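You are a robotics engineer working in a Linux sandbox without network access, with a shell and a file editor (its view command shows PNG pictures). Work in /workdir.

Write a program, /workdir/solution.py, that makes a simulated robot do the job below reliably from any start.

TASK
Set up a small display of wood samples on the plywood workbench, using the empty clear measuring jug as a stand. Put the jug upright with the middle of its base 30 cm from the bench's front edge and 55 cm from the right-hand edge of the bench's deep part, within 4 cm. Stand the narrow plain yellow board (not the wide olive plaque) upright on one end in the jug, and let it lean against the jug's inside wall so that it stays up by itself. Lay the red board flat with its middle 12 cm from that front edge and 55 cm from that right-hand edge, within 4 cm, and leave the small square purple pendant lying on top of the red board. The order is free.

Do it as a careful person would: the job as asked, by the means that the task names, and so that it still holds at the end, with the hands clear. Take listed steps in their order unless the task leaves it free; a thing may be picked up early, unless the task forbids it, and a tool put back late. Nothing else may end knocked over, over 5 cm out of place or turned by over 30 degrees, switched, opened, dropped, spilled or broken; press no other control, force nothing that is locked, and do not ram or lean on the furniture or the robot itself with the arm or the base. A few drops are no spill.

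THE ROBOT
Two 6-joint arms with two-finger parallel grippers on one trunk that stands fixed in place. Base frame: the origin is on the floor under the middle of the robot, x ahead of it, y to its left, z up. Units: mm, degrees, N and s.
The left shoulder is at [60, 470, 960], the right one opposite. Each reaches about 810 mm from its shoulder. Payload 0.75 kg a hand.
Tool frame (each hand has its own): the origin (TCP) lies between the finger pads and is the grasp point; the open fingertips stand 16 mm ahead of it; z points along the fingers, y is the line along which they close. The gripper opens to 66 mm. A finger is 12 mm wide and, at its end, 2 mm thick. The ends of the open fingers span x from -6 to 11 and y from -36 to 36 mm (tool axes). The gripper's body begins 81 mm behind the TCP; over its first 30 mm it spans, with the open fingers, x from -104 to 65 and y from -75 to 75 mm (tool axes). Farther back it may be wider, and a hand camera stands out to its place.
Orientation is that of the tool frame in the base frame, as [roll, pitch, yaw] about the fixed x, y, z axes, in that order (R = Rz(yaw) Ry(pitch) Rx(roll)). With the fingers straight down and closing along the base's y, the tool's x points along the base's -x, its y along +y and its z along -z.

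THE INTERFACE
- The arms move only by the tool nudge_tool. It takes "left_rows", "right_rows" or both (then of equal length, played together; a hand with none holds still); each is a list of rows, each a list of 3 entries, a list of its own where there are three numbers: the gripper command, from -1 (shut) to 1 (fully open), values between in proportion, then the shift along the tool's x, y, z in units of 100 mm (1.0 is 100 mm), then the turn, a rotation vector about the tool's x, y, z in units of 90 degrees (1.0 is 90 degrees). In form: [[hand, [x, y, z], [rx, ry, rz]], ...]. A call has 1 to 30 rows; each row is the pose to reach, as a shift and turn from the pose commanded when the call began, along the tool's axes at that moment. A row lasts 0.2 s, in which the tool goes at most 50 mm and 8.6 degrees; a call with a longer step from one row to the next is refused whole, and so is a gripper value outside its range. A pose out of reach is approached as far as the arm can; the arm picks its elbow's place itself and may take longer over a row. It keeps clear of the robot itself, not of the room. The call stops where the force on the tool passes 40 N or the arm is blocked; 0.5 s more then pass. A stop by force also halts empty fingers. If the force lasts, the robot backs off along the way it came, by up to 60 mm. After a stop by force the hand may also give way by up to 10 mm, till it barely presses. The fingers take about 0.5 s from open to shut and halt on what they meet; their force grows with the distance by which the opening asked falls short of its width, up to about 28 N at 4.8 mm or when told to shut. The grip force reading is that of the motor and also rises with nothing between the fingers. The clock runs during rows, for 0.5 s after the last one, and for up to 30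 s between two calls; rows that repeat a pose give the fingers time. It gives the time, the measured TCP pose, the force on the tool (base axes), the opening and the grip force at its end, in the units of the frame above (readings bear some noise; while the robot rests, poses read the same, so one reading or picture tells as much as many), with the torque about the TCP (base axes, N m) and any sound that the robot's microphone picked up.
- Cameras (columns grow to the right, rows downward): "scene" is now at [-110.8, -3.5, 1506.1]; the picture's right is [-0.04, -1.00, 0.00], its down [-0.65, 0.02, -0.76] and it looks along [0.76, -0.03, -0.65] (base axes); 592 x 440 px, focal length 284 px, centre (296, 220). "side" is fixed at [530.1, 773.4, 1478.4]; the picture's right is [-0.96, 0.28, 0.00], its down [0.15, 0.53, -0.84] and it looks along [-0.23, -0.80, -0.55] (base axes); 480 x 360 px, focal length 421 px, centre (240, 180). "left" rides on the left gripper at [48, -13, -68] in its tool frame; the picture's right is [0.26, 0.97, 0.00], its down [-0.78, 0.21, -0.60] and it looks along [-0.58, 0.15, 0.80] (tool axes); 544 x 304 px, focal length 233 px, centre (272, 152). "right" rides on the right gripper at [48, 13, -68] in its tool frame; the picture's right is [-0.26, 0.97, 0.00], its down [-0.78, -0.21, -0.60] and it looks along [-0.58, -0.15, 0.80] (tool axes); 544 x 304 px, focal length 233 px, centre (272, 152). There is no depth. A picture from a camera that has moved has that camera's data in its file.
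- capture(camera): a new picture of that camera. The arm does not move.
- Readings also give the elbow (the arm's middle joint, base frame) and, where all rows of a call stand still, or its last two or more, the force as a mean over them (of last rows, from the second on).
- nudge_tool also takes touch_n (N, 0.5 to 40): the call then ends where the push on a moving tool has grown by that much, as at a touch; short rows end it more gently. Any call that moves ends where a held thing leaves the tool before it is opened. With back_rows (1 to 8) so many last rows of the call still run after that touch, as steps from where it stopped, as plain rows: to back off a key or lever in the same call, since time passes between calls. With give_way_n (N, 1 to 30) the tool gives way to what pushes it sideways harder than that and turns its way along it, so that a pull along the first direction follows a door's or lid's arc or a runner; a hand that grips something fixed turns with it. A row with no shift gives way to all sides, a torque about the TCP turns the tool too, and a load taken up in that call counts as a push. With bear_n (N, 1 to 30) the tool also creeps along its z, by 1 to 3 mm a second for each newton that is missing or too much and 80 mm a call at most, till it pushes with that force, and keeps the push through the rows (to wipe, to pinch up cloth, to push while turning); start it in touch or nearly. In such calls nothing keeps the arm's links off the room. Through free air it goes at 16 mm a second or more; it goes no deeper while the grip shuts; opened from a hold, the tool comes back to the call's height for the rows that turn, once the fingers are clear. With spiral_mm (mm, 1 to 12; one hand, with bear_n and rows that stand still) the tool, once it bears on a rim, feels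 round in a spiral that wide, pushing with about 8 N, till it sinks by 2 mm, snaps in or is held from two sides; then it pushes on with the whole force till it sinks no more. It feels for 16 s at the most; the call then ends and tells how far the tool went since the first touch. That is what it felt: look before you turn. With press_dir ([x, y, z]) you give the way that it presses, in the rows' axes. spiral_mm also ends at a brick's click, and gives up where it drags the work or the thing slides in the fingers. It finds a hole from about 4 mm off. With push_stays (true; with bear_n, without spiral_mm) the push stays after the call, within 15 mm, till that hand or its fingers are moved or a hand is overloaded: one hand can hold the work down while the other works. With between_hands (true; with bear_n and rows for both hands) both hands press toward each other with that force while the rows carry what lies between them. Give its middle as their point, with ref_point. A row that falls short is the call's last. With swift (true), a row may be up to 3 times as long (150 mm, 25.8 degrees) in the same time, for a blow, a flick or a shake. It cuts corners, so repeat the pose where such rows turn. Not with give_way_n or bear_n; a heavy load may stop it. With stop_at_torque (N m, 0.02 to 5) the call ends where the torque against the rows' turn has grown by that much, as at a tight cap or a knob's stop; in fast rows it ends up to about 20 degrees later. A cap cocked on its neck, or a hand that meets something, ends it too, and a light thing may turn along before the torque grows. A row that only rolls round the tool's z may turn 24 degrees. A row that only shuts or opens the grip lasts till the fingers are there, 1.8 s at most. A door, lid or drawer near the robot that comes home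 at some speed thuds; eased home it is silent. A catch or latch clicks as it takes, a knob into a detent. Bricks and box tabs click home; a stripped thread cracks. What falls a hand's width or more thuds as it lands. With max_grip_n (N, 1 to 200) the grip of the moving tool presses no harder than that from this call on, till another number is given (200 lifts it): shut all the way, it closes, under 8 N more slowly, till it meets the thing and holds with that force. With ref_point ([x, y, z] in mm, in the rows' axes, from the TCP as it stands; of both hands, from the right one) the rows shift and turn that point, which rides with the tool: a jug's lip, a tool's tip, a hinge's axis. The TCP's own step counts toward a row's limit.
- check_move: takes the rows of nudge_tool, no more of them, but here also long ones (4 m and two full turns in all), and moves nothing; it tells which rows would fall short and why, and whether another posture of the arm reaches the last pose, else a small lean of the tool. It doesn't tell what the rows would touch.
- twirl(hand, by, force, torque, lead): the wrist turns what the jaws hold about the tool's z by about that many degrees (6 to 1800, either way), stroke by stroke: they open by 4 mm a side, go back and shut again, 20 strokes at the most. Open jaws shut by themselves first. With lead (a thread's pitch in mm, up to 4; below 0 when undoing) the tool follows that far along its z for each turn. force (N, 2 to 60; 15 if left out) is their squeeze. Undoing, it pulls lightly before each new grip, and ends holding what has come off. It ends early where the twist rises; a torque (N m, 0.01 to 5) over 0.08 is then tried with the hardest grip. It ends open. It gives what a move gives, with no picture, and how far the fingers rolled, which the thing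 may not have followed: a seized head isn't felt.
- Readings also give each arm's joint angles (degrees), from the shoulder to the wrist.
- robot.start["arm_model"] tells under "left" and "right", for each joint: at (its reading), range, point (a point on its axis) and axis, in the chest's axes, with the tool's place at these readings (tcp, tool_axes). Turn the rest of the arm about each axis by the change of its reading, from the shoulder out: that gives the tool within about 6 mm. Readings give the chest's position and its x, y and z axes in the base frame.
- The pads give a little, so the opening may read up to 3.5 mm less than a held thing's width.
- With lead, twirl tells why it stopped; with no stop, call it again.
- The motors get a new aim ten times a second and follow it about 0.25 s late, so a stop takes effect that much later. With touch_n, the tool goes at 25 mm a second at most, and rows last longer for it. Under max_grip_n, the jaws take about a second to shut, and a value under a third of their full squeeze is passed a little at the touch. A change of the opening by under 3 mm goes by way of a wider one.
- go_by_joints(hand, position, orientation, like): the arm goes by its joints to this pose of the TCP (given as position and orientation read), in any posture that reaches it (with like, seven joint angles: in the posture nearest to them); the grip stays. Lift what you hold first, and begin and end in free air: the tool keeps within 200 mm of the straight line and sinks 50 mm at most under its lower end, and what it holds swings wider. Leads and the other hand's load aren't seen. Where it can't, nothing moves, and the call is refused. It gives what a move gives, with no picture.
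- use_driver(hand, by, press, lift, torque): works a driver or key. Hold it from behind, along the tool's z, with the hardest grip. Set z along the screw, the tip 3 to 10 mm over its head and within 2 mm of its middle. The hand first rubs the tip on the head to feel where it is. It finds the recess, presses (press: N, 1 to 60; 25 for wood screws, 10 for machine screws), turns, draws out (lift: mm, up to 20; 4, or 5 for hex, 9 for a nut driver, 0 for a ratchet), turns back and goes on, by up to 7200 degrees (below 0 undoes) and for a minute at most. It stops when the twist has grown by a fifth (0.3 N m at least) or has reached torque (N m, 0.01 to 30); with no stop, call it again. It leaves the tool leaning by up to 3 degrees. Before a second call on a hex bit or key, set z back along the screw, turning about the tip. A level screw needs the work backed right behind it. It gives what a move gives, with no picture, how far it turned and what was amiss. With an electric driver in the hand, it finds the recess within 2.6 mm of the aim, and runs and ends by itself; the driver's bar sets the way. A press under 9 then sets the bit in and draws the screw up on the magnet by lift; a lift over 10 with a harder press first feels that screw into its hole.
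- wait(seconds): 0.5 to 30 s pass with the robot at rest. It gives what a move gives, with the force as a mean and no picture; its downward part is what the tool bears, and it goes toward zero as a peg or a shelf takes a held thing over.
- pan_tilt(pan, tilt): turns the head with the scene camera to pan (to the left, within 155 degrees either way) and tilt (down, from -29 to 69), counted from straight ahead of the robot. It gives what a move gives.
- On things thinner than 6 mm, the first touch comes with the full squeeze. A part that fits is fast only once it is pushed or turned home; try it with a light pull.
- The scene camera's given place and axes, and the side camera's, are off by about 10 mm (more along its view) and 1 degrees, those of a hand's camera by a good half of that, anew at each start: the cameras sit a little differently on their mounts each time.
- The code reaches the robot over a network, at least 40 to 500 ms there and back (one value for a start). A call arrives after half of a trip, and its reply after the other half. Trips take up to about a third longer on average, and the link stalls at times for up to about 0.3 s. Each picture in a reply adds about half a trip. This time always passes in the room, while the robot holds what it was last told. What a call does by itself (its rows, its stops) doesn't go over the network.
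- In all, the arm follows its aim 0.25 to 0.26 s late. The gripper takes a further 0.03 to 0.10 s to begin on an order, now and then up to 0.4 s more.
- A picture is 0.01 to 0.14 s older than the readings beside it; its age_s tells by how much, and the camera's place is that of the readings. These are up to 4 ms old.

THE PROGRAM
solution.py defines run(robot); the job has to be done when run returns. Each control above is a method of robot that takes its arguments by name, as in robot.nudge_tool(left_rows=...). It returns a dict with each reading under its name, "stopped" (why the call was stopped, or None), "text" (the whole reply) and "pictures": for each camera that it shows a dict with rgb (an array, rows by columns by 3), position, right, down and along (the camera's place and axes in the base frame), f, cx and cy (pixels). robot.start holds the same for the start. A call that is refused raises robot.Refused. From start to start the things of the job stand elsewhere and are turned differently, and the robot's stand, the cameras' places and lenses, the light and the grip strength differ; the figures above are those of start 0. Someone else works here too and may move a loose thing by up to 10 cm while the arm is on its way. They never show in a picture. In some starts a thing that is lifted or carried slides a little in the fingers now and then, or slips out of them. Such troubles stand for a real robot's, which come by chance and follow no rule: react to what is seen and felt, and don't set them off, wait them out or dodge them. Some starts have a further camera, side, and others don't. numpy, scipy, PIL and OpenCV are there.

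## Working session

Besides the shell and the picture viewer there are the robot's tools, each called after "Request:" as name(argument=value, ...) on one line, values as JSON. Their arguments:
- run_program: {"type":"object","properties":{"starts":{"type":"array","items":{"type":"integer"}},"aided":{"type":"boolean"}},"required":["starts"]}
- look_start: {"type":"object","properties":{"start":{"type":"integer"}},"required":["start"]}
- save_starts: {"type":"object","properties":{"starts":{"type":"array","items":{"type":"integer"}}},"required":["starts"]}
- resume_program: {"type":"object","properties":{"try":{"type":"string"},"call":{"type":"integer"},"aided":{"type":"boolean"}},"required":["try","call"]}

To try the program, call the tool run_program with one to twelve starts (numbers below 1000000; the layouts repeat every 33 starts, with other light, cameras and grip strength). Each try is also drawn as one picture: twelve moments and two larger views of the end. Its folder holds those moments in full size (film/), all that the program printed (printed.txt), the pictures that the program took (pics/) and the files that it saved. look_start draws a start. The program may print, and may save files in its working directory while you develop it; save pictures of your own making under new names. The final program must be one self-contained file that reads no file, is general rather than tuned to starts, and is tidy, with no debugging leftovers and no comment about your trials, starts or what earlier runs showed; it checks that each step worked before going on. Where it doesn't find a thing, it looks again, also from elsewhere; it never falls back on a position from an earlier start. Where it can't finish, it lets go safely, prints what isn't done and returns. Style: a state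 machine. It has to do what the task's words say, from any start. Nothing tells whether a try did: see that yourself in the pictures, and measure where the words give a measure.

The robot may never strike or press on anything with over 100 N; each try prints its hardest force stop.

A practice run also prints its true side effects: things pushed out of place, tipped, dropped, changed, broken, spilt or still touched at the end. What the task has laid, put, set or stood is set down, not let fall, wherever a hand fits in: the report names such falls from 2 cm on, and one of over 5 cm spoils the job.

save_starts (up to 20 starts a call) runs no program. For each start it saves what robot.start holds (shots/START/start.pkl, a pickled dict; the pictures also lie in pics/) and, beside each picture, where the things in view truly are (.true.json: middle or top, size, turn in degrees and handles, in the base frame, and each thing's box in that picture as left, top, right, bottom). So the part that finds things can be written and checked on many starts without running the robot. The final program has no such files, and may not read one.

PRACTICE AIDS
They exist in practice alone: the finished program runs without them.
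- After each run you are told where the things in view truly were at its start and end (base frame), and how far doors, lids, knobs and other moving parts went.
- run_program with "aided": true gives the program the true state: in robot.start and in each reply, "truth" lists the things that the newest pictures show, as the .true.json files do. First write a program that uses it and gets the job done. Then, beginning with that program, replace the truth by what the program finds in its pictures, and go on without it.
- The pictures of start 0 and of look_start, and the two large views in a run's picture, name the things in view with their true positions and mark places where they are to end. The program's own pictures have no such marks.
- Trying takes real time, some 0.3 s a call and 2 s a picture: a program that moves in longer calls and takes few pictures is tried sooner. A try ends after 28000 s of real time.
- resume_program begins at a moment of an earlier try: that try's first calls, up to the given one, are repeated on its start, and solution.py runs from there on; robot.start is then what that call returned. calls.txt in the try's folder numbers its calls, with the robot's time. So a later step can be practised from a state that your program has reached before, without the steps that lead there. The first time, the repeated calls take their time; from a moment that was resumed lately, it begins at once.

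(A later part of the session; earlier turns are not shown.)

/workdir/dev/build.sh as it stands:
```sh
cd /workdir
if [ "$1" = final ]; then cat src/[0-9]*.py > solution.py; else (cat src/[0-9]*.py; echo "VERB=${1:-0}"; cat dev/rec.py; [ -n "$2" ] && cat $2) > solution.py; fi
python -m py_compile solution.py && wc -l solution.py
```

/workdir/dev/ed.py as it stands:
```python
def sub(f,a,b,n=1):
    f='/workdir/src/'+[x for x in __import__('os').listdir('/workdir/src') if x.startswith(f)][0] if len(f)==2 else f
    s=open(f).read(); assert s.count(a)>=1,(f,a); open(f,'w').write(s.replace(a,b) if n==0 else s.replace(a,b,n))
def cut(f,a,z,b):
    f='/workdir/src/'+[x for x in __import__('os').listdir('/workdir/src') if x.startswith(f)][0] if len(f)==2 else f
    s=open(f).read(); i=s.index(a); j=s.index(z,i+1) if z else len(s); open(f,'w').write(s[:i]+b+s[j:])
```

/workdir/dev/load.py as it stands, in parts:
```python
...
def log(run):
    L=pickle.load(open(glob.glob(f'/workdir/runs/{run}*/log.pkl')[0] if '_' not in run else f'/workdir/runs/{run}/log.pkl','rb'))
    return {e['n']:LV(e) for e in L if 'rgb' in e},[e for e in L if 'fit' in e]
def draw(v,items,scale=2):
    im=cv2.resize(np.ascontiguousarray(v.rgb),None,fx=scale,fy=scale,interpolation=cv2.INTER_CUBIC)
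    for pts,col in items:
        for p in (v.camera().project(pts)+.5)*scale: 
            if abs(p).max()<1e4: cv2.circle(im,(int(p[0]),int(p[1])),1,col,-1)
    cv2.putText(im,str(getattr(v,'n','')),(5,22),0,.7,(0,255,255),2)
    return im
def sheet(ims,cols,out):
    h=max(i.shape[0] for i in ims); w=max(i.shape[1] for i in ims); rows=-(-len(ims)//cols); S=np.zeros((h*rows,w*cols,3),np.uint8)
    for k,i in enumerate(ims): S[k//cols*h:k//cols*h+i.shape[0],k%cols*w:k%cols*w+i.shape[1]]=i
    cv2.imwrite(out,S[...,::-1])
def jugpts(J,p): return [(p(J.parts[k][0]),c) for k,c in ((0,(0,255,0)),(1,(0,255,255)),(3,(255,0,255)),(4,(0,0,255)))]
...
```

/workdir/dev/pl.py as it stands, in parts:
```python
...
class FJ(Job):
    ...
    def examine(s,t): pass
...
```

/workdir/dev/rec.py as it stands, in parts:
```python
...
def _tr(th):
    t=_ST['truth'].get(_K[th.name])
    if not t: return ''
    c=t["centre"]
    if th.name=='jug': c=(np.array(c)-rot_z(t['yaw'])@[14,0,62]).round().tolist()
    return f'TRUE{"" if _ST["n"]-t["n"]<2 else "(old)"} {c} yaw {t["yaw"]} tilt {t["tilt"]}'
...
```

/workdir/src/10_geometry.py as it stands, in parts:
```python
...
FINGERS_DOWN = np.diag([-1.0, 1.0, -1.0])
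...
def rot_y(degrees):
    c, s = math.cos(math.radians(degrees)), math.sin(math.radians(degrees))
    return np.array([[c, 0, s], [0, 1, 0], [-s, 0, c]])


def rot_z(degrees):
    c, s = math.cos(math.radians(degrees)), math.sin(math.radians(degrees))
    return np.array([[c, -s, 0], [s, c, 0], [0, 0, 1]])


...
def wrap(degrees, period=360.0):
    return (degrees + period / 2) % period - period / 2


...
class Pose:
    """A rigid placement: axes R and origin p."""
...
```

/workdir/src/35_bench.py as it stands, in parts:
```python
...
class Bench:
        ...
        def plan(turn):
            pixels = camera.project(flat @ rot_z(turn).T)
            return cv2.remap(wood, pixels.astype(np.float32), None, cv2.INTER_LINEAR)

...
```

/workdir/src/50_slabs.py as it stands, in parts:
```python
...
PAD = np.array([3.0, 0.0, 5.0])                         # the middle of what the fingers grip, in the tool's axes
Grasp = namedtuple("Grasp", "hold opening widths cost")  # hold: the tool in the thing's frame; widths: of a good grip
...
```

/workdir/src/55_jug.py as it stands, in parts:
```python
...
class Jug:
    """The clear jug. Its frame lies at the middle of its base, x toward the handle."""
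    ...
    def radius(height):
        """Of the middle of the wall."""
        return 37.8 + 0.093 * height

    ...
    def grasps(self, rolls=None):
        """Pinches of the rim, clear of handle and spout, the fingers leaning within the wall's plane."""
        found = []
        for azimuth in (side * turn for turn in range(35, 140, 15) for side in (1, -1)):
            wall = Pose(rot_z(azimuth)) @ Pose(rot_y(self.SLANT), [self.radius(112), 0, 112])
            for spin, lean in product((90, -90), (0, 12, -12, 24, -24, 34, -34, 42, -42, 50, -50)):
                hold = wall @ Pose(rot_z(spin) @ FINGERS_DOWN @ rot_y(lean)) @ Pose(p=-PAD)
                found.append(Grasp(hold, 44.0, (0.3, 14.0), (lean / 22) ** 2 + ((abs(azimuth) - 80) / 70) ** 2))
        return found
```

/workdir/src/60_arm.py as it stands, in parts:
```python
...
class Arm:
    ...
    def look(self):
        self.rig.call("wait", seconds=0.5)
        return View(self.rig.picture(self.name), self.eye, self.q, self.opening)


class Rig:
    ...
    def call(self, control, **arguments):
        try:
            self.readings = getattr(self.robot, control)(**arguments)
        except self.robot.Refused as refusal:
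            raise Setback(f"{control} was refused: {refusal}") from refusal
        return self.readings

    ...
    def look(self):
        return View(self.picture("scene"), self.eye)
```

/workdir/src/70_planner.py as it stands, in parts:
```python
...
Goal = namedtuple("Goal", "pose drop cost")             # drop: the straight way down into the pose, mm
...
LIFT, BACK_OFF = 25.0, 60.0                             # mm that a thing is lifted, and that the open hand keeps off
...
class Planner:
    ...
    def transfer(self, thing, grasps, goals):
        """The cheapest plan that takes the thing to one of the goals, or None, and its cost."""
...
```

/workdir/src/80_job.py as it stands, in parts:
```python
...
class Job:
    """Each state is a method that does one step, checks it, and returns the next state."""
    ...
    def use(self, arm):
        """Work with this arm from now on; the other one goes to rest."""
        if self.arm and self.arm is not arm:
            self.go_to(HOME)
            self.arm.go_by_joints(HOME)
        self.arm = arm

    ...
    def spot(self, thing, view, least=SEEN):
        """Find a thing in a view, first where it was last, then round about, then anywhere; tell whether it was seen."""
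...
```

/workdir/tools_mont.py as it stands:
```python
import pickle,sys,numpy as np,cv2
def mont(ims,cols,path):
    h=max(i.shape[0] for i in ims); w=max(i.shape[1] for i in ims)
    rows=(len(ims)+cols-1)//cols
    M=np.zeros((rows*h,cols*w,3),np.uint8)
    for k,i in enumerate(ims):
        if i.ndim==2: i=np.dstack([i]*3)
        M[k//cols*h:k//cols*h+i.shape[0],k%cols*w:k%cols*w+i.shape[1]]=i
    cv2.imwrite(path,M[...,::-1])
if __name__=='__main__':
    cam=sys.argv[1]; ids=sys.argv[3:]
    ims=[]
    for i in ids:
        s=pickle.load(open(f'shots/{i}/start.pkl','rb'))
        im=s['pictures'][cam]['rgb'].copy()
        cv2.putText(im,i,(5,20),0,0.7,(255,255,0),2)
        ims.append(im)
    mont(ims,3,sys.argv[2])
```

View /workdir/runs/012_start4/film.png

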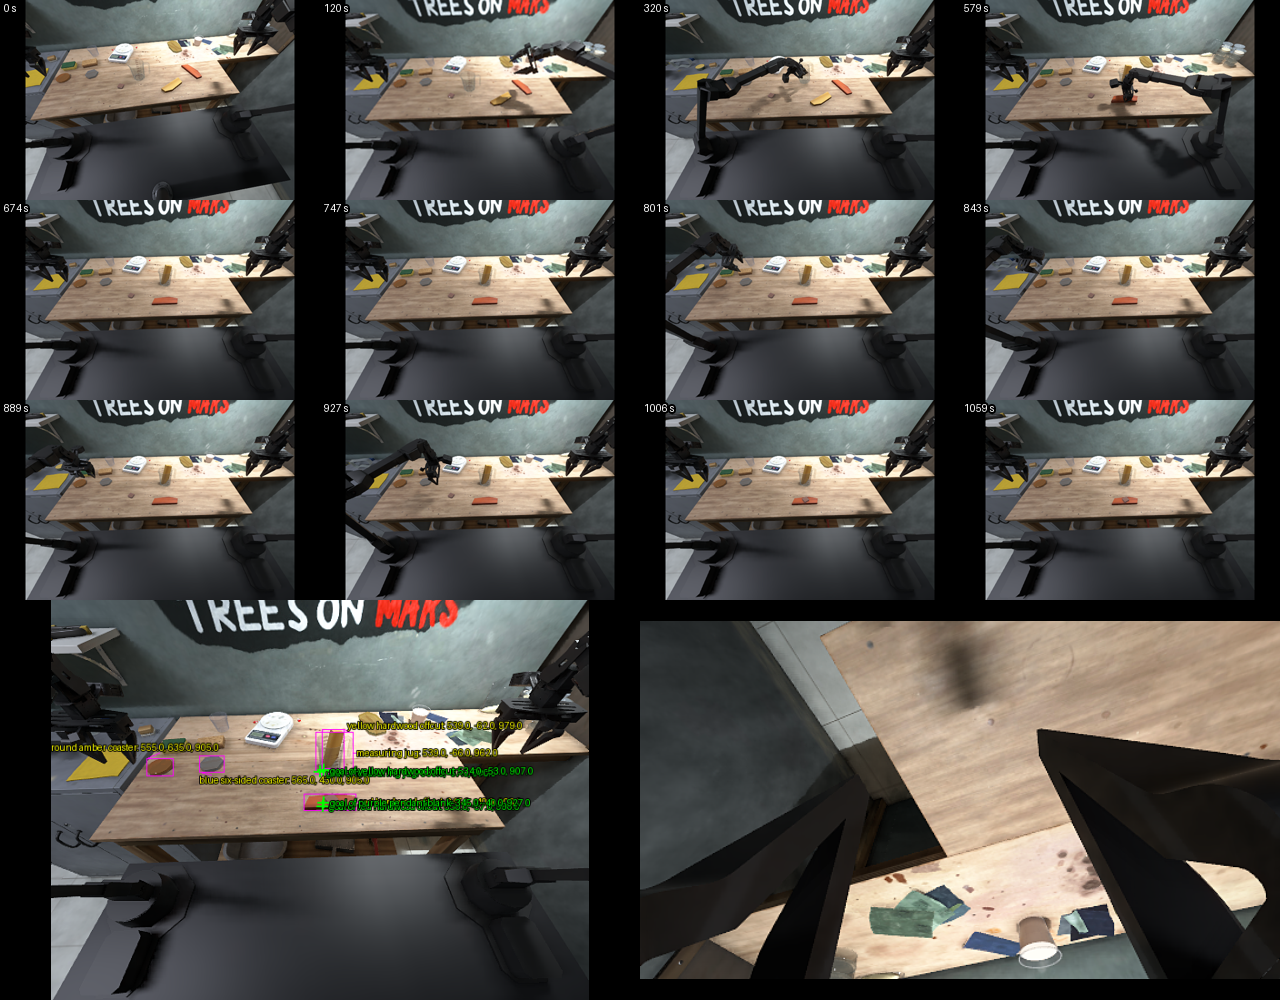

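```bash
cd /workdir; sed -n '88,146p' runs/012_start4/calls.txt | cut -c1-170; python - <<'E'
import json
print(json.dumps([t for t in json.load(open('shots/4/pics/000_scene.true.json'))['things'] if 'jug' in t['name'] or 'yellow' in t['name']]))
exec(open('dev/load.py').read())
V,_=log('012_start4')
print(sorted(V))
J=Jug()
ims=[draw(V[n],[],2) for n in (78,82,88,123)]
sheet(ims,2,'v/a.png')
E
```

```text
88 303.7 s capture
89 306.6 s nudge_tool
90 307.7 s nudge_tool
91 308.8 s nudge_tool
92 309.8 s nudge_tool
93 310.8 s nudge_tool
94 312.6 s nudge_tool
95 314.6 s nudge_tool
96 314.9 s capture
97 320.1 s nudge_tool
98 320.4 s capture
99 321.9 s nudge_tool
100 323.0 s nudge_tool
101 324.0 s nudge_tool
102 325.0 s nudge_tool
103 326.1 s nudge_tool
104 327.1 s nudge_tool
105 328.1 s nudge_tool
106 329.2 s nudge_tool
107 330.2 s nudge_tool
108 331.3 s nudge_tool
109 332.3 s nudge_tool
110 333.4 s nudge_tool
111 334.4 s nudge_tool
112 335.5 s nudge_tool
113 336.5 s nudge_tool
114 337.5 s nudge_tool
115 338.5 s nudge_tool
116 339.6 s nudge_tool
117 340.6 s nudge_tool
118 341.7 s nudge_tool
119 342.9 s nudge_tool
120 346.6 s nudge_tool
121 347.8 s nudge_tool
122 349.1 s wait
123 349.5 s capture
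124 357.8 s nudge_tool
125 361.4 s nudge_tool
126 362.5 s go_by_joints
127 362.8 s capture
128 367.5 s nudge_tool
129 368.8 s wait
130 369.1 s capture
131 369.6 s capture
132 381.0 s nudge_tool
133 382.3 s wait
134 382.6 s capture
135 383.9 s nudge_tool
136 386.0 s nudge_tool
137 387.3 s wait
138 387.6 s capture
139 390.0 s nudge_tool
140 391.8 s nudge_tool
141 394.5 s nudge_tool
142 395.6 s go_by_joints
143 397.4 s nudge_tool
144 399.8 s nudge_tool
145 400.8 s nudge_tool
146 407.3 s nudge_tool
[{"name": "measuring jug", "centre": [480.0, 56.0, 962.0], "size": [148.0, 100.0, 125.0], "yaw": -90.0, "tilt": 0, "foot_top_z": [900.0, 1025.0], "handles": [[480.0, -12.0, 969.0]], "box": [222, 128, 275, 178]}, {"name": "yellow hardwood offcut", "centre": [350.0, -156.0, 909.0], "size": [160.0, 56.0, 19.0], "yaw": 122.0, "tilt": 0, "foot_top_z": [900.0, 919.0], "box": [299, 170, 345, 204]}]
[75, 78, 79, 82, 88, 96, 98, 123, 127, 130, 131, 134, 138, 148, 152, 153, 156, 160, 168, 169, 173, 174, 179, 185, 198, 202, 205, 206, 209, 213, 218, 219, 222, 223, 226, 227, 243, 247, 250, 251, 254, 255, 258, 259, 264, 267, 268, 271, 274, 275, 278, 279, 282, 283, 288, 291, 292, 295, 296, 299, 300, 305, 308, 309, 312, 313, 316, 317, 322, 325, 326, 329, 330, 333, 334, 339, 342, 343, 346, 347, 350, 351, 356, 360, 361, 365, 368, 369, 372, 373, 376, 377, 382, 385, 386, 389, 393, 399, 400, 403, 404, 407, 408, 424, 428, 431, 432, 438, 439, 443]
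```

View /workdir/v/a.png

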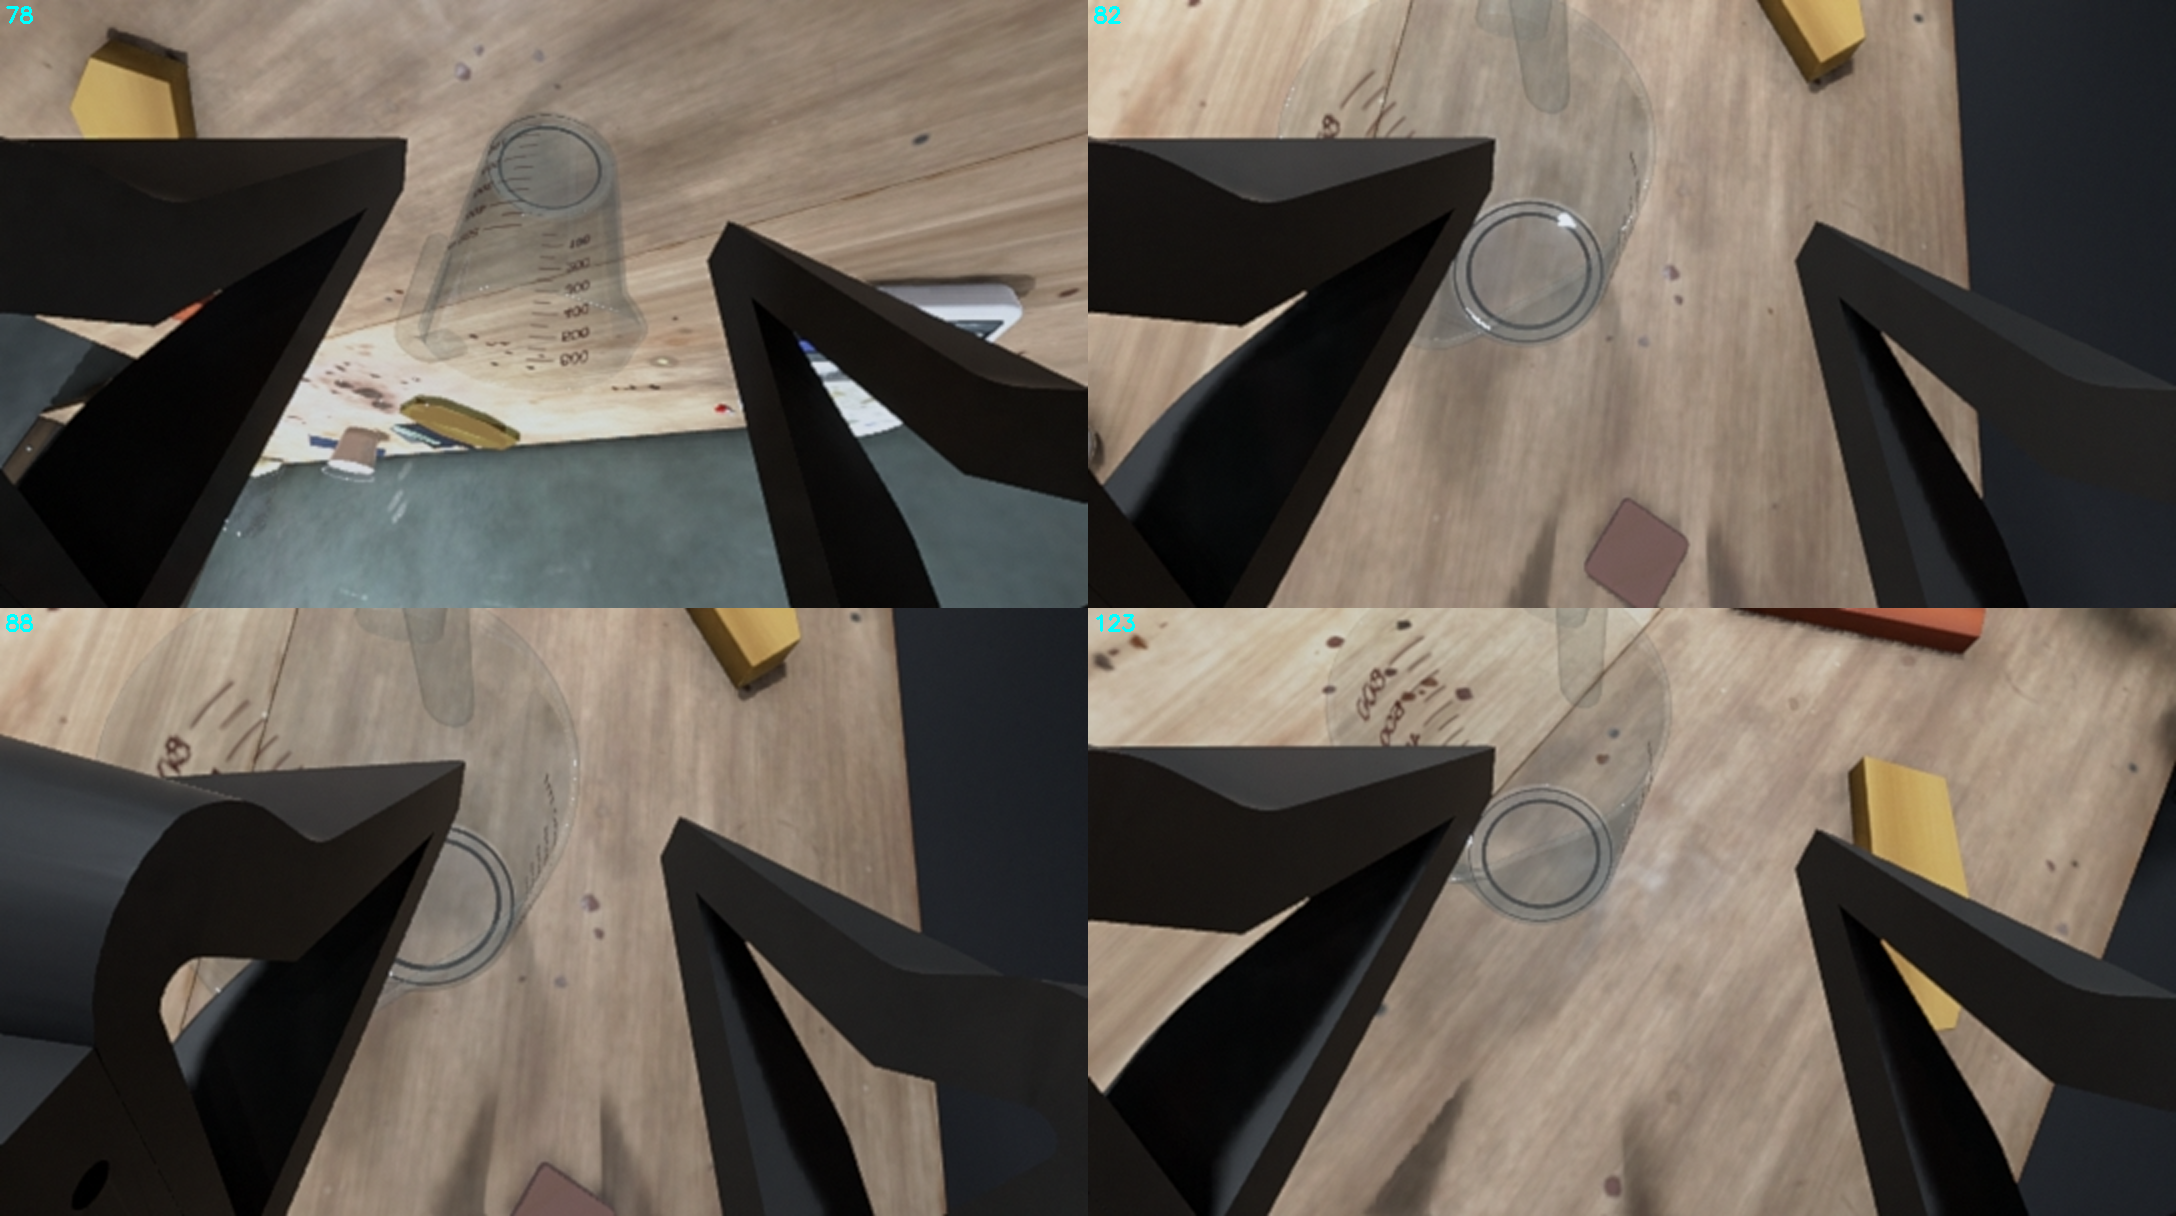

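```bash
cd /workdir; cat > dev/e6.py <<'E'
def _rim(lean,z,fore=0):
    j=Jug(); found=[]
    for az in (s*t for t in range(35,140,15) for s in (1,-1)):
        wall=Pose(rot_z(az))@Pose(rot_y(j.SLANT),[j.radius(z),0,z])
        for spin,l in product((90,-90),(lean,-lean)):
            found.append(Grasp(wall@Pose(rot_z(spin)@FINGERS_DOWN@rot_y(l))@Pose(p=-PAD),44.,(.3,18.),((abs(az)-80)/70)**2))
    return found
def _han(lean,x,z):
    return [Grasp(Pose(rot_y(lean)@rot_z(spin)@FINGERS_DOWN,[x,0,z])@Pose(p=-PAD),50.,(6,26.),0) for spin in (0,180)]
def _choose(j):
    th=j.thing=j.display.jug
    if not _VAR: return None
    name,gr=_VAR.pop(0); print('=====',name)
    j.examine(th)
    k=len(_VAR)%2
    j.goals=[Goal(Pose(rot_z(t),j.bench.spot(230,640-40*k)),LIFT,(wrap(t+100)/60)**2) for t in range(-160,-40,10)]
    j.plan,c=j.planner.transfer(th,gr,j.goals)
    if j.plan is None: print('no plan'); return j.choose
    print(j.plan.arm.name,round(c,1)); j.use(j.plan.arm); return j.approach
_VAR=[('rim 24 112',_rim(24,112)),('rim 50 112',_rim(50,112)),('rim 50 118',_rim(50,118)),('rim 42 112',_rim(42,112)),('rim 34 112',_rim(34,112)),('rim 34 102',_rim(34,102)),('rim 50 104',_rim(50,104)),
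  ('han 45 76 105',_han(45,76,105)),('han 60 79 90',_han(60,79,90)),('han 30 78 98',_han(30,78,98))]
Job.choose=_choose
def _lower(j):
    for k in range(2):
        j.rig.call('wait',seconds=3); j.rig.look(); print('   waited',j.arm.opening,_tr(j.thing))
    return _old(j)
_old=Job.lower; Job.lower=_lower
def _wd(j):
    j.plan=None; return j.choose
Job.withdraw=_wd
E
bash dev/build.sh 1 dev/e6.py
```

```text
1793 solution.py
```

Request:
run_program(starts=[1], aided=true)

```text
start 1: the program ran to its end; ended at 584 s after 251 calls; force stops 0; side effects: none; picture: runs/013_start1/film.png
truly, at the start (base frame, mm): measuring jug middle [480.0, 156.0, 962.0], turned -90.0 degrees; workbench top [590.0, 163.0, 900.0], turned -90.0 degrees; yellow hardwood offcut middle [350.0, -115.0, 909.0], turned -179.0 degrees; red hardwood offcut middle [566.0, -252.0, 908.0], turned 47.0 degrees; purple pendant blank middle [382.0, 263.0, 904.0], turned 164.0 degrees; blue six-sided coaster middle [565.0, 530.0, 905.0], turned -75.0 degrees; round amber coaster middle [555.0, 735.0, 905.0], turned -20.0 degrees
truly, at the end (base frame, mm): measuring jug middle [458.0, 137.0, 962.0], turned -106.0 degrees; workbench top [590.0, 163.0, 900.0], turned -90.0 degrees; yellow hardwood offcut middle [350.0, -115.0, 909.0], turned -179.0 degrees; red hardwood offcut middle [566.0, -252.0, 908.0], turned 47.0 degrees; purple pendant blank middle [382.0, 263.0, 904.0], turned 164.0 degrees; blue scale tare button middle [701.0, 288.0, 929.0], slid to -0.0 (shut 0.0, open 2.0); pink scale power button middle [710.0, 314.0, 929.0], slid to -0.0 (shut 0.0, open 2.0); blue six-sided coaster middle [565.0, 530.0, 905.0], turned -75.0 degrees; white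 digital scale middle [791.0, 306.0, 919.0], turned -109.0 degrees
truly, parts that move: blue scale tare button slides from 0 (shut) to 2 (open) mm: -0 at the start, -0 to -0 on the way, -0 at the end; pink scale power button slides from 0 (shut) to 2 (open) mm: -0 at the start, -0 to -0 on the way, -0 at the end
   hold 169 0.98 w 6.3 [-0.1 -1.3  1. ] [ 0.1  0.2 -0.3] est [462.9 113.  918.2] yaw -97 up [-0.01, -0.02, 1.0] TRUE [463.0, 119.0, 925.0] yaw -93.0 tilt 8
[170 t421] carry 
   hold 171 0.83 w 6.3 [-0.1 -1.3  1. ] [ 0.1  0.2 -0.3] est [462.1 152.5 923.8] yaw -100 up [-0.0, -0.0, 1.0] TRUE [461.0, 159.0, 930.0] yaw -96.0 tilt 9
   waited 6.2 TRUE [460.0, 159.0, 930.0] yaw -96.0 tilt 9
   waited 6.2 TRUE [460.0, 160.0, 931.0] yaw -96.0 tilt 9
[176 t433] lower 
[178 t435] touch_down 
   down 185 [-1.  -0.4  0. ] [1.0, 0.1, 6.4]
[185 t443] release 
   still jug 190 1.15 [463.4 147.4 900.1] yaw -100 up [-0.0, -0.0, 1.0] TRUE [462.0, 150.0, 900.0] yaw -106.0 tilt 0
   spot jug 190 hand True 1.15 [463.4 147.4 900.1] yaw -100 up [-0.0, -0.0, 1.0] TRUE [462.0, 150.0, 900.0] yaw -106.0 tilt 0
===== rim 50 104
   examine 195 left 1.20 [462.7 149.4 900.1] yaw -104 up [-0.0, -0.0, 1.0] TRUE [462.0, 150.0, 900.0] yaw -106.0 tilt 0
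left 0.3
   still jug 198 0.35 None TRUE [462.0, 150.0, 900.0] yaw -106.0 tilt 0
approach: the jug is no longer where it was
[198 t472] recover jug
===== han 45 76 105
   examine 206 left 1.37 [463.  148.6 900.1] yaw -106 up [-0.0, -0.0, 1.0] TRUE [462.0, 150.0, 900.0] yaw -106.0 tilt 0
right 3.0
   still jug 212 1.50 [463.4 149.1 900.1] yaw -109 up [-0.0, -0.0, 1.0] TRUE [462.0, 150.0, 900.0] yaw -106.0 tilt 0
[213 t508] grip 
   still jug 220 1.46 [464.  149.7 900.1] yaw -108 up [-0.0, -0.0, 1.0] TRUE [462.0, 150.0, 900.0] yaw -106.0 tilt 0
grip: the fingers did not get around the jug
[225 t524] recover jug
===== han 60 79 90
   examine 235 left 1.04 [463.7 148.7 900.1] yaw -104 up [-0.0, -0.0, 1.0] TRUE [462.0, 150.0, 900.0] yaw -106.0 tilt 0
right 0.6
   still jug 241 0.31 None TRUE [462.0, 150.0, 900.0] yaw -106.0 tilt 0
approach: the jug is no longer where it was
[241 t563] recover jug
===== han 30 78 98
   examine 251 left 1.22 [464.  148.5 900.1] yaw -105 up [-0.0, -0.0, 1.0] TRUE [462.0, 150.0, 900.0] yaw -106.0 tilt 0
no plan
Not done: jug, yellow board, red board, pendant
END calls 251 t 582.9 setbacks 7 cpu 61
    jug [464.  148.5 900.1] yaw -105 up [-0.0, -0.0, 1.0] TRUE [462.0, 150.0, 900.0] yaw -106.0 tilt 0
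    yellow board [ 353.  -116.8  909.6] yaw -179 up [0.0, -0.0, 1.0] TRUE [350.0, -115.0, 909.0] yaw -179.0 tilt 0
    red board [ 566.7 -252.   908.1] yaw 45 up [-0.0, 0.0, 1.0] TRUE [566.0, -252.0, 908.0] yaw 47.0 tilt 0
    pendant [384.1 261.7 904.1] yaw 29 up [-0.0, 0.0, 1.0] TRUE [382.0, 263.0, 904.0] yaw 164.0 tilt 0
```

```bash
cd /workdir; grep -v -e '^\[' -e still -e examine runs/013_start1/printed.txt | cut -c1-210
```

```text
===== rim 24 112
left 0.0
   hold 92 0.93 w 3.0 [ 1.1 -2.3  1.4] [0.3 0.  0.3] est [480.6 169.8 920.8] yaw -92 up [-0.01, -0.01, 1.0] TRUE [479.0, 171.0, 923.0] yaw -90.0 tilt 3
   hold 94 0.81 w 3.0 [ 1.1 -2.3  1.4] [0.3 0.  0.3] est [460.7 111.7 929.4] yaw -100 up [-0.0, 0.0, 1.0] TRUE [458.0, 113.0, 931.0] yaw -99.0 tilt 3
   waited 3.0 TRUE [458.0, 112.0, 932.0] yaw -99.0 tilt 3
   waited 3.0 TRUE [458.0, 112.0, 932.0] yaw -99.0 tilt 3
   down 108 [ 0.8  2.1 -0.3] [7.8, -5.4, 5.5]
   spot jug 113 hand True 0.83 [463.9 112.1 900.1] yaw -100 up [-0.0, 0.0, 1.0] TRUE [463.0, 114.0, 900.0] yaw -98.0 tilt 0
===== rim 50 112
left 0.3
approach: the jug is no longer where it was
===== rim 50 118
left 0.3
approach: the jug is no longer where it was
===== rim 42 112
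left 0.2
approach: the jug is no longer where it was
===== rim 34 112
left 0.1
approach: the jug is no longer where it was
===== rim 34 102
left 0.1
   hold 169 0.98 w 6.3 [-0.1 -1.3  1. ] [ 0.1  0.2 -0.3] est [462.9 113.  918.2] yaw -97 up [-0.01, -0.02, 1.0] TRUE [463.0, 119.0, 925.0] yaw -93.0 tilt 8
   hold 171 0.83 w 6.3 [-0.1 -1.3  1. ] [ 0.1  0.2 -0.3] est [462.1 152.5 923.8] yaw -100 up [-0.0, -0.0, 1.0] TRUE [461.0, 159.0, 930.0] yaw -96.0 tilt 9
   waited 6.2 TRUE [460.0, 159.0, 930.0] yaw -96.0 tilt 9
   waited 6.2 TRUE [460.0, 160.0, 931.0] yaw -96.0 tilt 9
   down 185 [-1.  -0.4  0. ] [1.0, 0.1, 6.4]
   spot jug 190 hand True 1.15 [463.4 147.4 900.1] yaw -100 up [-0.0, -0.0, 1.0] TRUE [462.0, 150.0, 900.0] yaw -106.0 tilt 0
===== rim 50 104
left 0.3
approach: the jug is no longer where it was
===== han 45 76 105
right 3.0
grip: the fingers did not get around the jug
===== han 60 79 90
right 0.6
approach: the jug is no longer where it was
===== han 30 78 98
no plan
Not done: jug, yellow board, red board, pendant
END calls 251 t 582.9 setbacks 7 cpu 61
    jug [464.  148.5 900.1] yaw -105 up [-0.0, -0.0, 1.0] TRUE [462.0, 150.0, 900.0] yaw -106.0 tilt 0
    yellow board [ 353.  -116.8  909.6] yaw -179 up [0.0, -0.0, 1.0] TRUE [350.0, -115.0, 909.0] yaw -179.0 tilt 0
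    red board [ 566.7 -252.   908.1] yaw 45 up [-0.0, 0.0, 1.0] TRUE [566.0, -252.0, 908.0] yaw 47.0 tilt 0
    pendant [384.1 261.7 904.1] yaw 29 up [-0.0, 0.0, 1.0] TRUE [382.0, 263.0, 904.0] yaw 164.0 tilt 0
```

```bash
cd /workdir; grep -e 'still jug' runs/013_start1/printed.txt | cut -c1-110; python - <<'E'
exec(open('dev/load.py').read())
V,_=log('013_start1')
J=Jug()
import re
ns=[int(l.split()[2]) for l in open('runs/013_start1/printed.txt') if 'still jug' in l and 'None' in l]
ims=[draw(V[n],jugpts(J,V[n].poses['jug'])[:2],1.5) for n in ns[:5]+[220]]
sheet(ims,2,'v/a.png')
E
```

```text
   still jug 81 0.85 [481.5 169.  900.1] yaw -92 up [-0.0, -0.0, 1.0] TRUE [480.0, 170.0, 900.0] yaw -90.0 til
   still jug 89 0.93 [481.7 167.9 900.1] yaw -92 up [-0.0, -0.0, 1.0] TRUE [480.0, 170.0, 900.0] yaw -90.0 til
   still jug 113 0.83 [463.9 112.1 900.1] yaw -100 up [-0.0, 0.0, 1.0] TRUE [463.0, 114.0, 900.0] yaw -98.0 ti
   still jug 120 0.45 None TRUE [463.0, 114.0, 900.0] yaw -98.0 tilt 0
   still jug 130 0.36 None TRUE [463.0, 114.0, 900.0] yaw -98.0 tilt 0
   still jug 140 0.42 None TRUE [463.0, 114.0, 900.0] yaw -98.0 tilt 0
   still jug 150 0.45 None TRUE [463.0, 114.0, 900.0] yaw -98.0 tilt 0
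   still jug 161 1.08 [464.2 111.3 900.1] yaw -93 up [0.0, -0.0, 1.0] TRUE [463.0, 114.0, 900.0] yaw -98.0 til
   still jug 165 0.98 [464.4 111.3 900.1] yaw -97 up [-0.0, -0.0, 1.0] TRUE [463.0, 114.0, 900.0] yaw -98.0 ti
   still jug 190 1.15 [463.4 147.4 900.1] yaw -100 up [-0.0, -0.0, 1.0] TRUE [462.0, 150.0, 900.0] yaw -106.0 
   still jug 198 0.35 None TRUE [462.0, 150.0, 900.0] yaw -106.0 tilt 0
   still jug 212 1.50 [463.4 149.1 900.1] yaw -109 up [-0.0, -0.0, 1.0] TRUE [462.0, 150.0, 900.0] yaw -106.0 
   still jug 220 1.46 [464.  149.7 900.1] yaw -108 up [-0.0, -0.0, 1.0] TRUE [462.0, 150.0, 900.0] yaw -106.0 
   still jug 241 0.31 None TRUE [462.0, 150.0, 900.0] yaw -106.0 tilt 0
```

View /workdir/v/a.png

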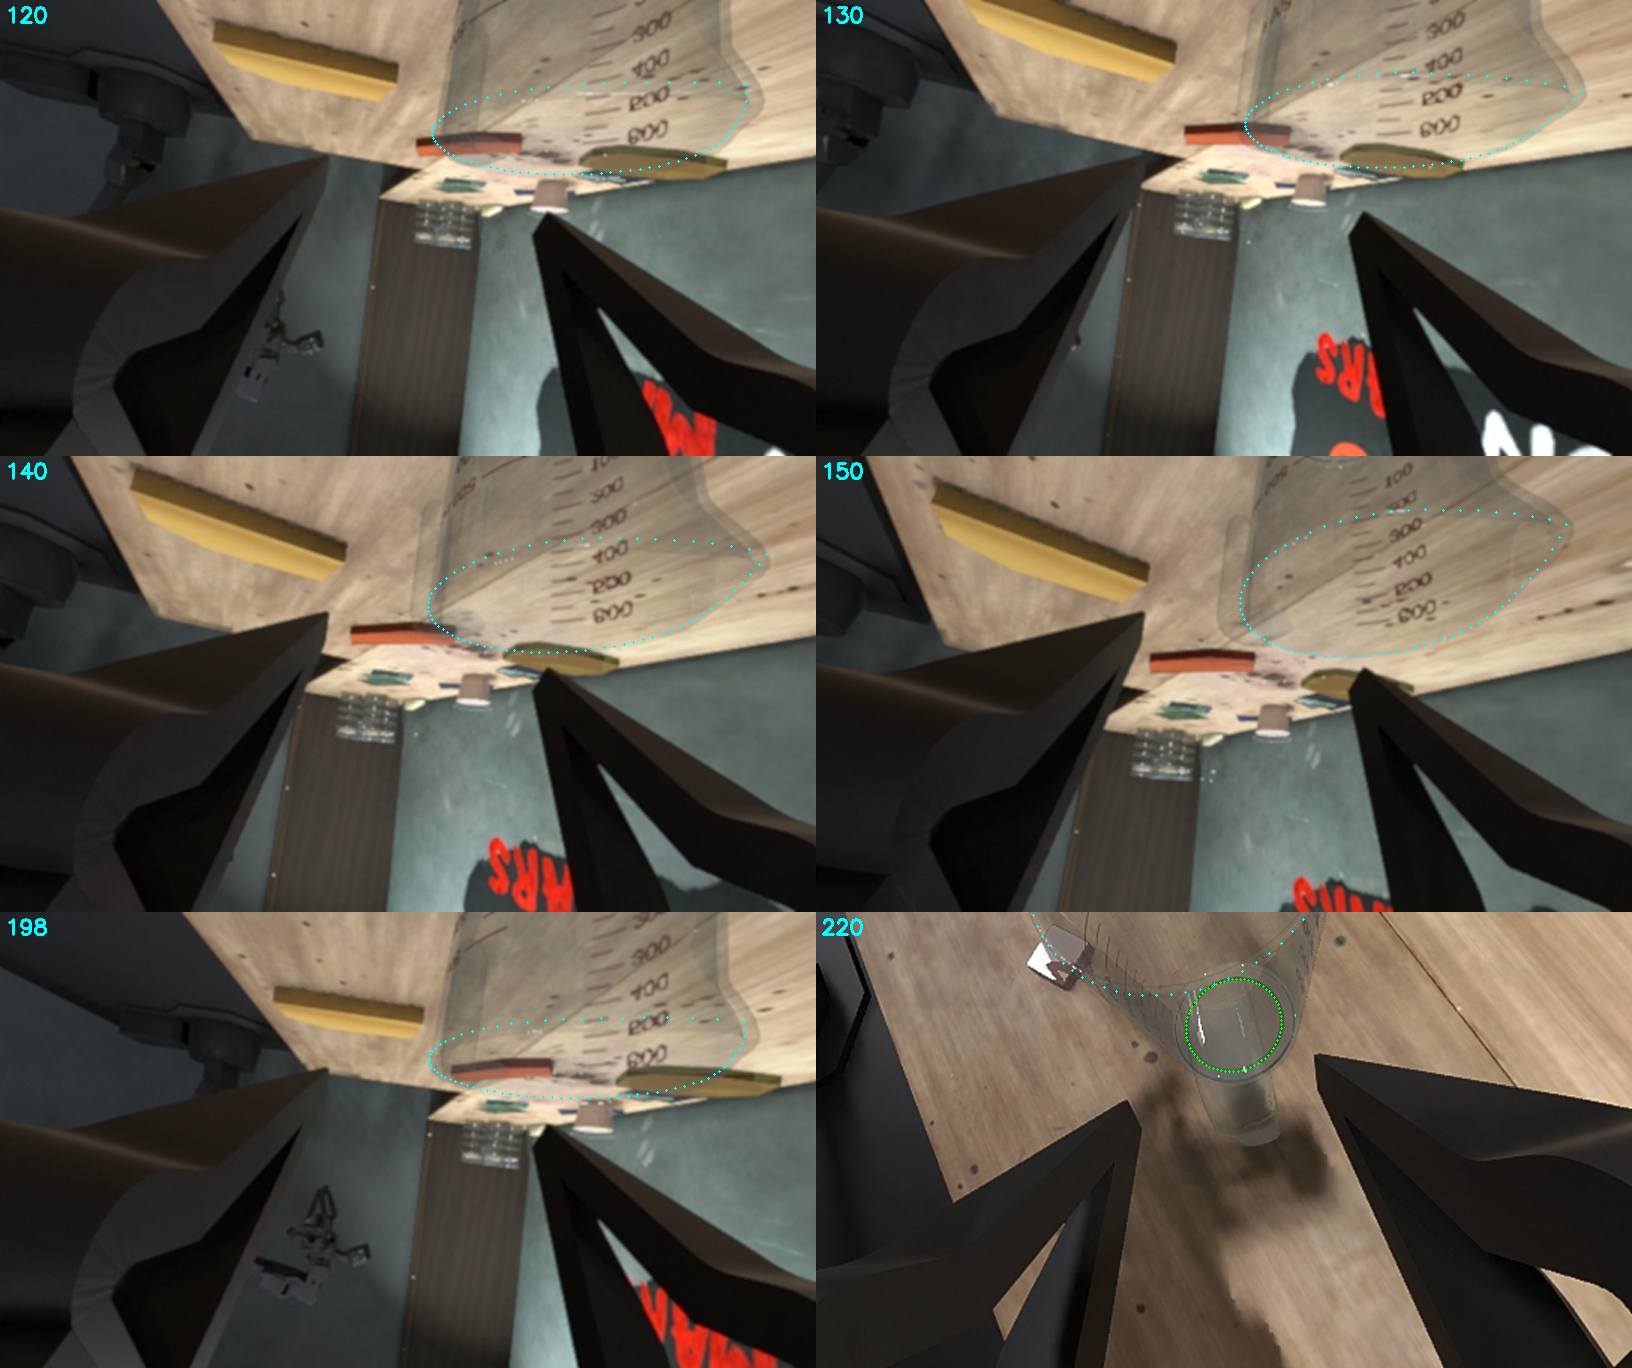

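```bash
cd /workdir; python - <<'E'
exec(open('dev/ed.py').read())
sub('55',"(0, 12, -12, 24, -24, 34, -34, 42, -42, 50, -50)","(0, 12, 24, 34, 42, 50)")
sub('55','''the fingers leaning within the wall's plane."""''','''the fingers leaning within the wall's plane, the camera on top."""''')
sub('dev/e6.py',"(lean,-lean)","(lean,)")
cut('dev/e6.py',"_VAR=[","Job.choose","""_VAR=[('rim 50 112',_rim(50,112)),('rim 50 118',_rim(50,118)),('rim 50 121',_rim(50,121)),('rim 42 112',_rim(42,112)),('rim 42 117',_rim(42,117)),('rim 34 112',_rim(34,112)),('rim 34 117',_rim(34,117)),
  ('han 45 76 105',_han(45,76,105)),('han 60 79 90',_han(60,79,90)),('han 30 78 98',_han(30,78,98))]
""")
sub('dev/e6.py',"for spin in (0,180)]","for spin in (0,180) if (rot_y(lean)@rot_z(spin)@FINGERS_DOWN)[2,0]>0]")
sub('dev/e6.py',"j.bench.spot(230,640-40*k)),LIFT,(wrap(t+100)/60)**2)","j.bench.spot(230,640-40*k-(60 if len(_VAR)<4 else 0))),LIFT,(wrap(t+(130 if len(_VAR)<4 else 100))/60)**2)")
E
bash dev/build.sh 2 dev/e6.py
```

```text
1793 solution.py
```

Request:
run_program(starts=[1], aided=true)

```text
start 1: the program ran to its end; ended at 962 s after 500 calls; force stops 0; side effects: none; picture: runs/014_start1/film.png
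truly, at the start (base frame, mm): measuring jug middle [480.0, 156.0, 962.0], turned -90.0 degrees; workbench top [590.0, 163.0, 900.0], turned -90.0 degrees; yellow hardwood offcut middle [350.0, -115.0, 909.0], turned -179.0 degrees; red hardwood offcut middle [566.0, -252.0, 908.0], turned 47.0 degrees; purple pendant blank middle [382.0, 263.0, 904.0], turned 164.0 degrees; blue six-sided coaster middle [565.0, 530.0, 905.0], turned -75.0 degrees; round amber coaster middle [555.0, 735.0, 905.0], turned -20.0 degrees
truly, at the end (base frame, mm): measuring jug middle [454.0, 77.0, 962.0], turned -109.0 degrees; workbench top [590.0, 163.0, 900.0], turned -90.0 degrees; yellow hardwood offcut middle [350.0, -115.0, 909.0], turned -179.0 degrees; red hardwood offcut middle [566.0, -252.0, 908.0], turned 47.0 degrees; purple pendant blank middle [382.0, 263.0, 904.0], turned 164.0 degrees; blue six-sided coaster middle [565.0, 530.0, 905.0], turned -75.0 degrees; blue scale tare button middle [701.0, 288.0, 929.0], slid to -0.0 (shut 0.0, open 2.0); round amber coaster middle [555.0, 735.0, 905.0], turned -20.0 degrees; pink scale power button middle [710.0, 314.0, 929.0], slid to -0.0 (shut 0.0, open 2.0)
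truly, parts that move: blue scale tare button slides from 0 (shut) to 2 (open) mm: -0 at the start, -0 to -0 on the way, -0 at the end; pink scale power button slides from 0 (shut) to 2 (open) mm: -0 at the start, -0 to -0 on the way, -0 at the end
]
[444 t866] touch_down 
   down 453 [ 0.9 -1.8  0.3] [-0.4, -0.3, 7.0]
[453 t875] release 
   straight [ 0.9 -0.8 -7.2] [-0.3  0.5  0.2] [13.8, 11.7, -2.7]
   still jug 458 1.14 [461.6  50.1 900. ] yaw -100 up [0.0, -0.0, 1.0] TRUE [460.0, 51.0, 900.0] yaw -100.0 tilt 0
   spot jug 458 hand True 1.14 [461.6  50.1 900. ] yaw -100 up [0.0, -0.0, 1.0] TRUE [460.0, 51.0, 900.0] yaw -100.0 tilt 0
===== han 30 78 98
   examine 465 left 0.98 [460.3  49.5 900. ] yaw -99 up [-0.0, -0.0, 1.0] TRUE [460.0, 51.0, 900.0] yaw -100.0 tilt 0
right 2.2
   still jug 471 1.32 [461.1  49.4 900. ] yaw -100 up [-0.0, -0.0, 1.0] TRUE [460.0, 51.0, 900.0] yaw -100.0 tilt 0
[472 t921] grip 
   straight [-1.  -0.4  0.2] [ 0.2  0.2 -0.2] [4.0, 2.4, 7.7]
   still jug 475 1.15 [460.9  49.8 900. ] yaw -102 up [-0.0, -0.0, 1.0] TRUE [460.0, 51.0, 900.0] yaw -100.0 tilt 0
   straight [1.  0.6 0.4] [-0.2 -0.4  0.1] [4.0, 3.1, -4.5]
[479 t931] lift 
   straight [ 0.5 -1.6 -1.4] [-0.5  0.1 -0.5] [-5.0, -4.2, -10.4]
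   hold 480 1.15 w 20.3 [ 1.3  1.2 -1.1] [-0.3  0.1 -0.4] est [461.9  47.3 922.9] yaw -103 up [0.01, -0.0, 1.0] TRUE [461.0, 49.0, 924.0] yaw -101.0 tilt 1
[481 t933] carry 
   hold 482 0.88 w 20.3 [ 1.3  1.2 -1.1] [-0.3  0.1 -0.4] est [462.8  92.  925.6] yaw -110 up [-0.0, 0.0, 1.0] TRUE [461.0, 93.0, 925.0] yaw -109.0 tilt 0
   waited 20.3 TRUE [461.0, 93.0, 925.0] yaw -109.0 tilt 1
   waited 20.3 TRUE [461.0, 93.0, 925.0] yaw -109.0 tilt 1
[487 t945] lower 
   straight [-0.4  0.8 -1. ] [-0.3 -0.1  0.2] [17.3, 18.3, 2.7]
   straight [-1.4  0.2 -3.5] [-0.5  0.6  0.2] [20.9, 25.0, 4.8]
[489 t948] touch_down 
   down 495 [-0.5 -1.2  3.8] [9.6, 12.3, -2.7]
[495 t954] release 
   straight [0.7 0.3 1.4] [-0.1 -0.  -0.1] [-1.4, -1.9, -9.8]
   still jug 500 1.59 [458.7  88.6 900. ] yaw -108 up [-0.0, -0.0, 1.0] TRUE [459.0, 90.0, 900.0] yaw -109.0 tilt 0
   spot jug 500 hand True 1.59 [458.7  88.6 900. ] yaw -108 up [-0.0, -0.0, 1.0] TRUE [459.0, 90.0, 900.0] yaw -109.0 tilt 0
Not done: jug, yellow board, red board, pendant
END calls 500 t 961.5 setbacks 0 cpu 68
    jug [458.7  88.6 900. ] yaw -108 up [-0.0, -0.0, 1.0] TRUE [459.0, 90.0, 900.0] yaw -109.0 tilt 0
    yellow board [ 352.8 -117.   909.5] yaw -179 up [0.0, -0.0, 1.0] TRUE [350.0, -115.0, 909.0] yaw -179.0 tilt 0
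    red board [ 566.4 -252.1  908. ] yaw 44 up [-0.0, 0.0, 1.0] TRUE [566.0, -252.0, 908.0] yaw 47.0 tilt 0
    pendant [384.3 261.4 904. ] yaw 28 up [-0.0, -0.0, 1.0] TRUE [382.0, 263.0, 904.0] yaw 164.0 tilt 0
```

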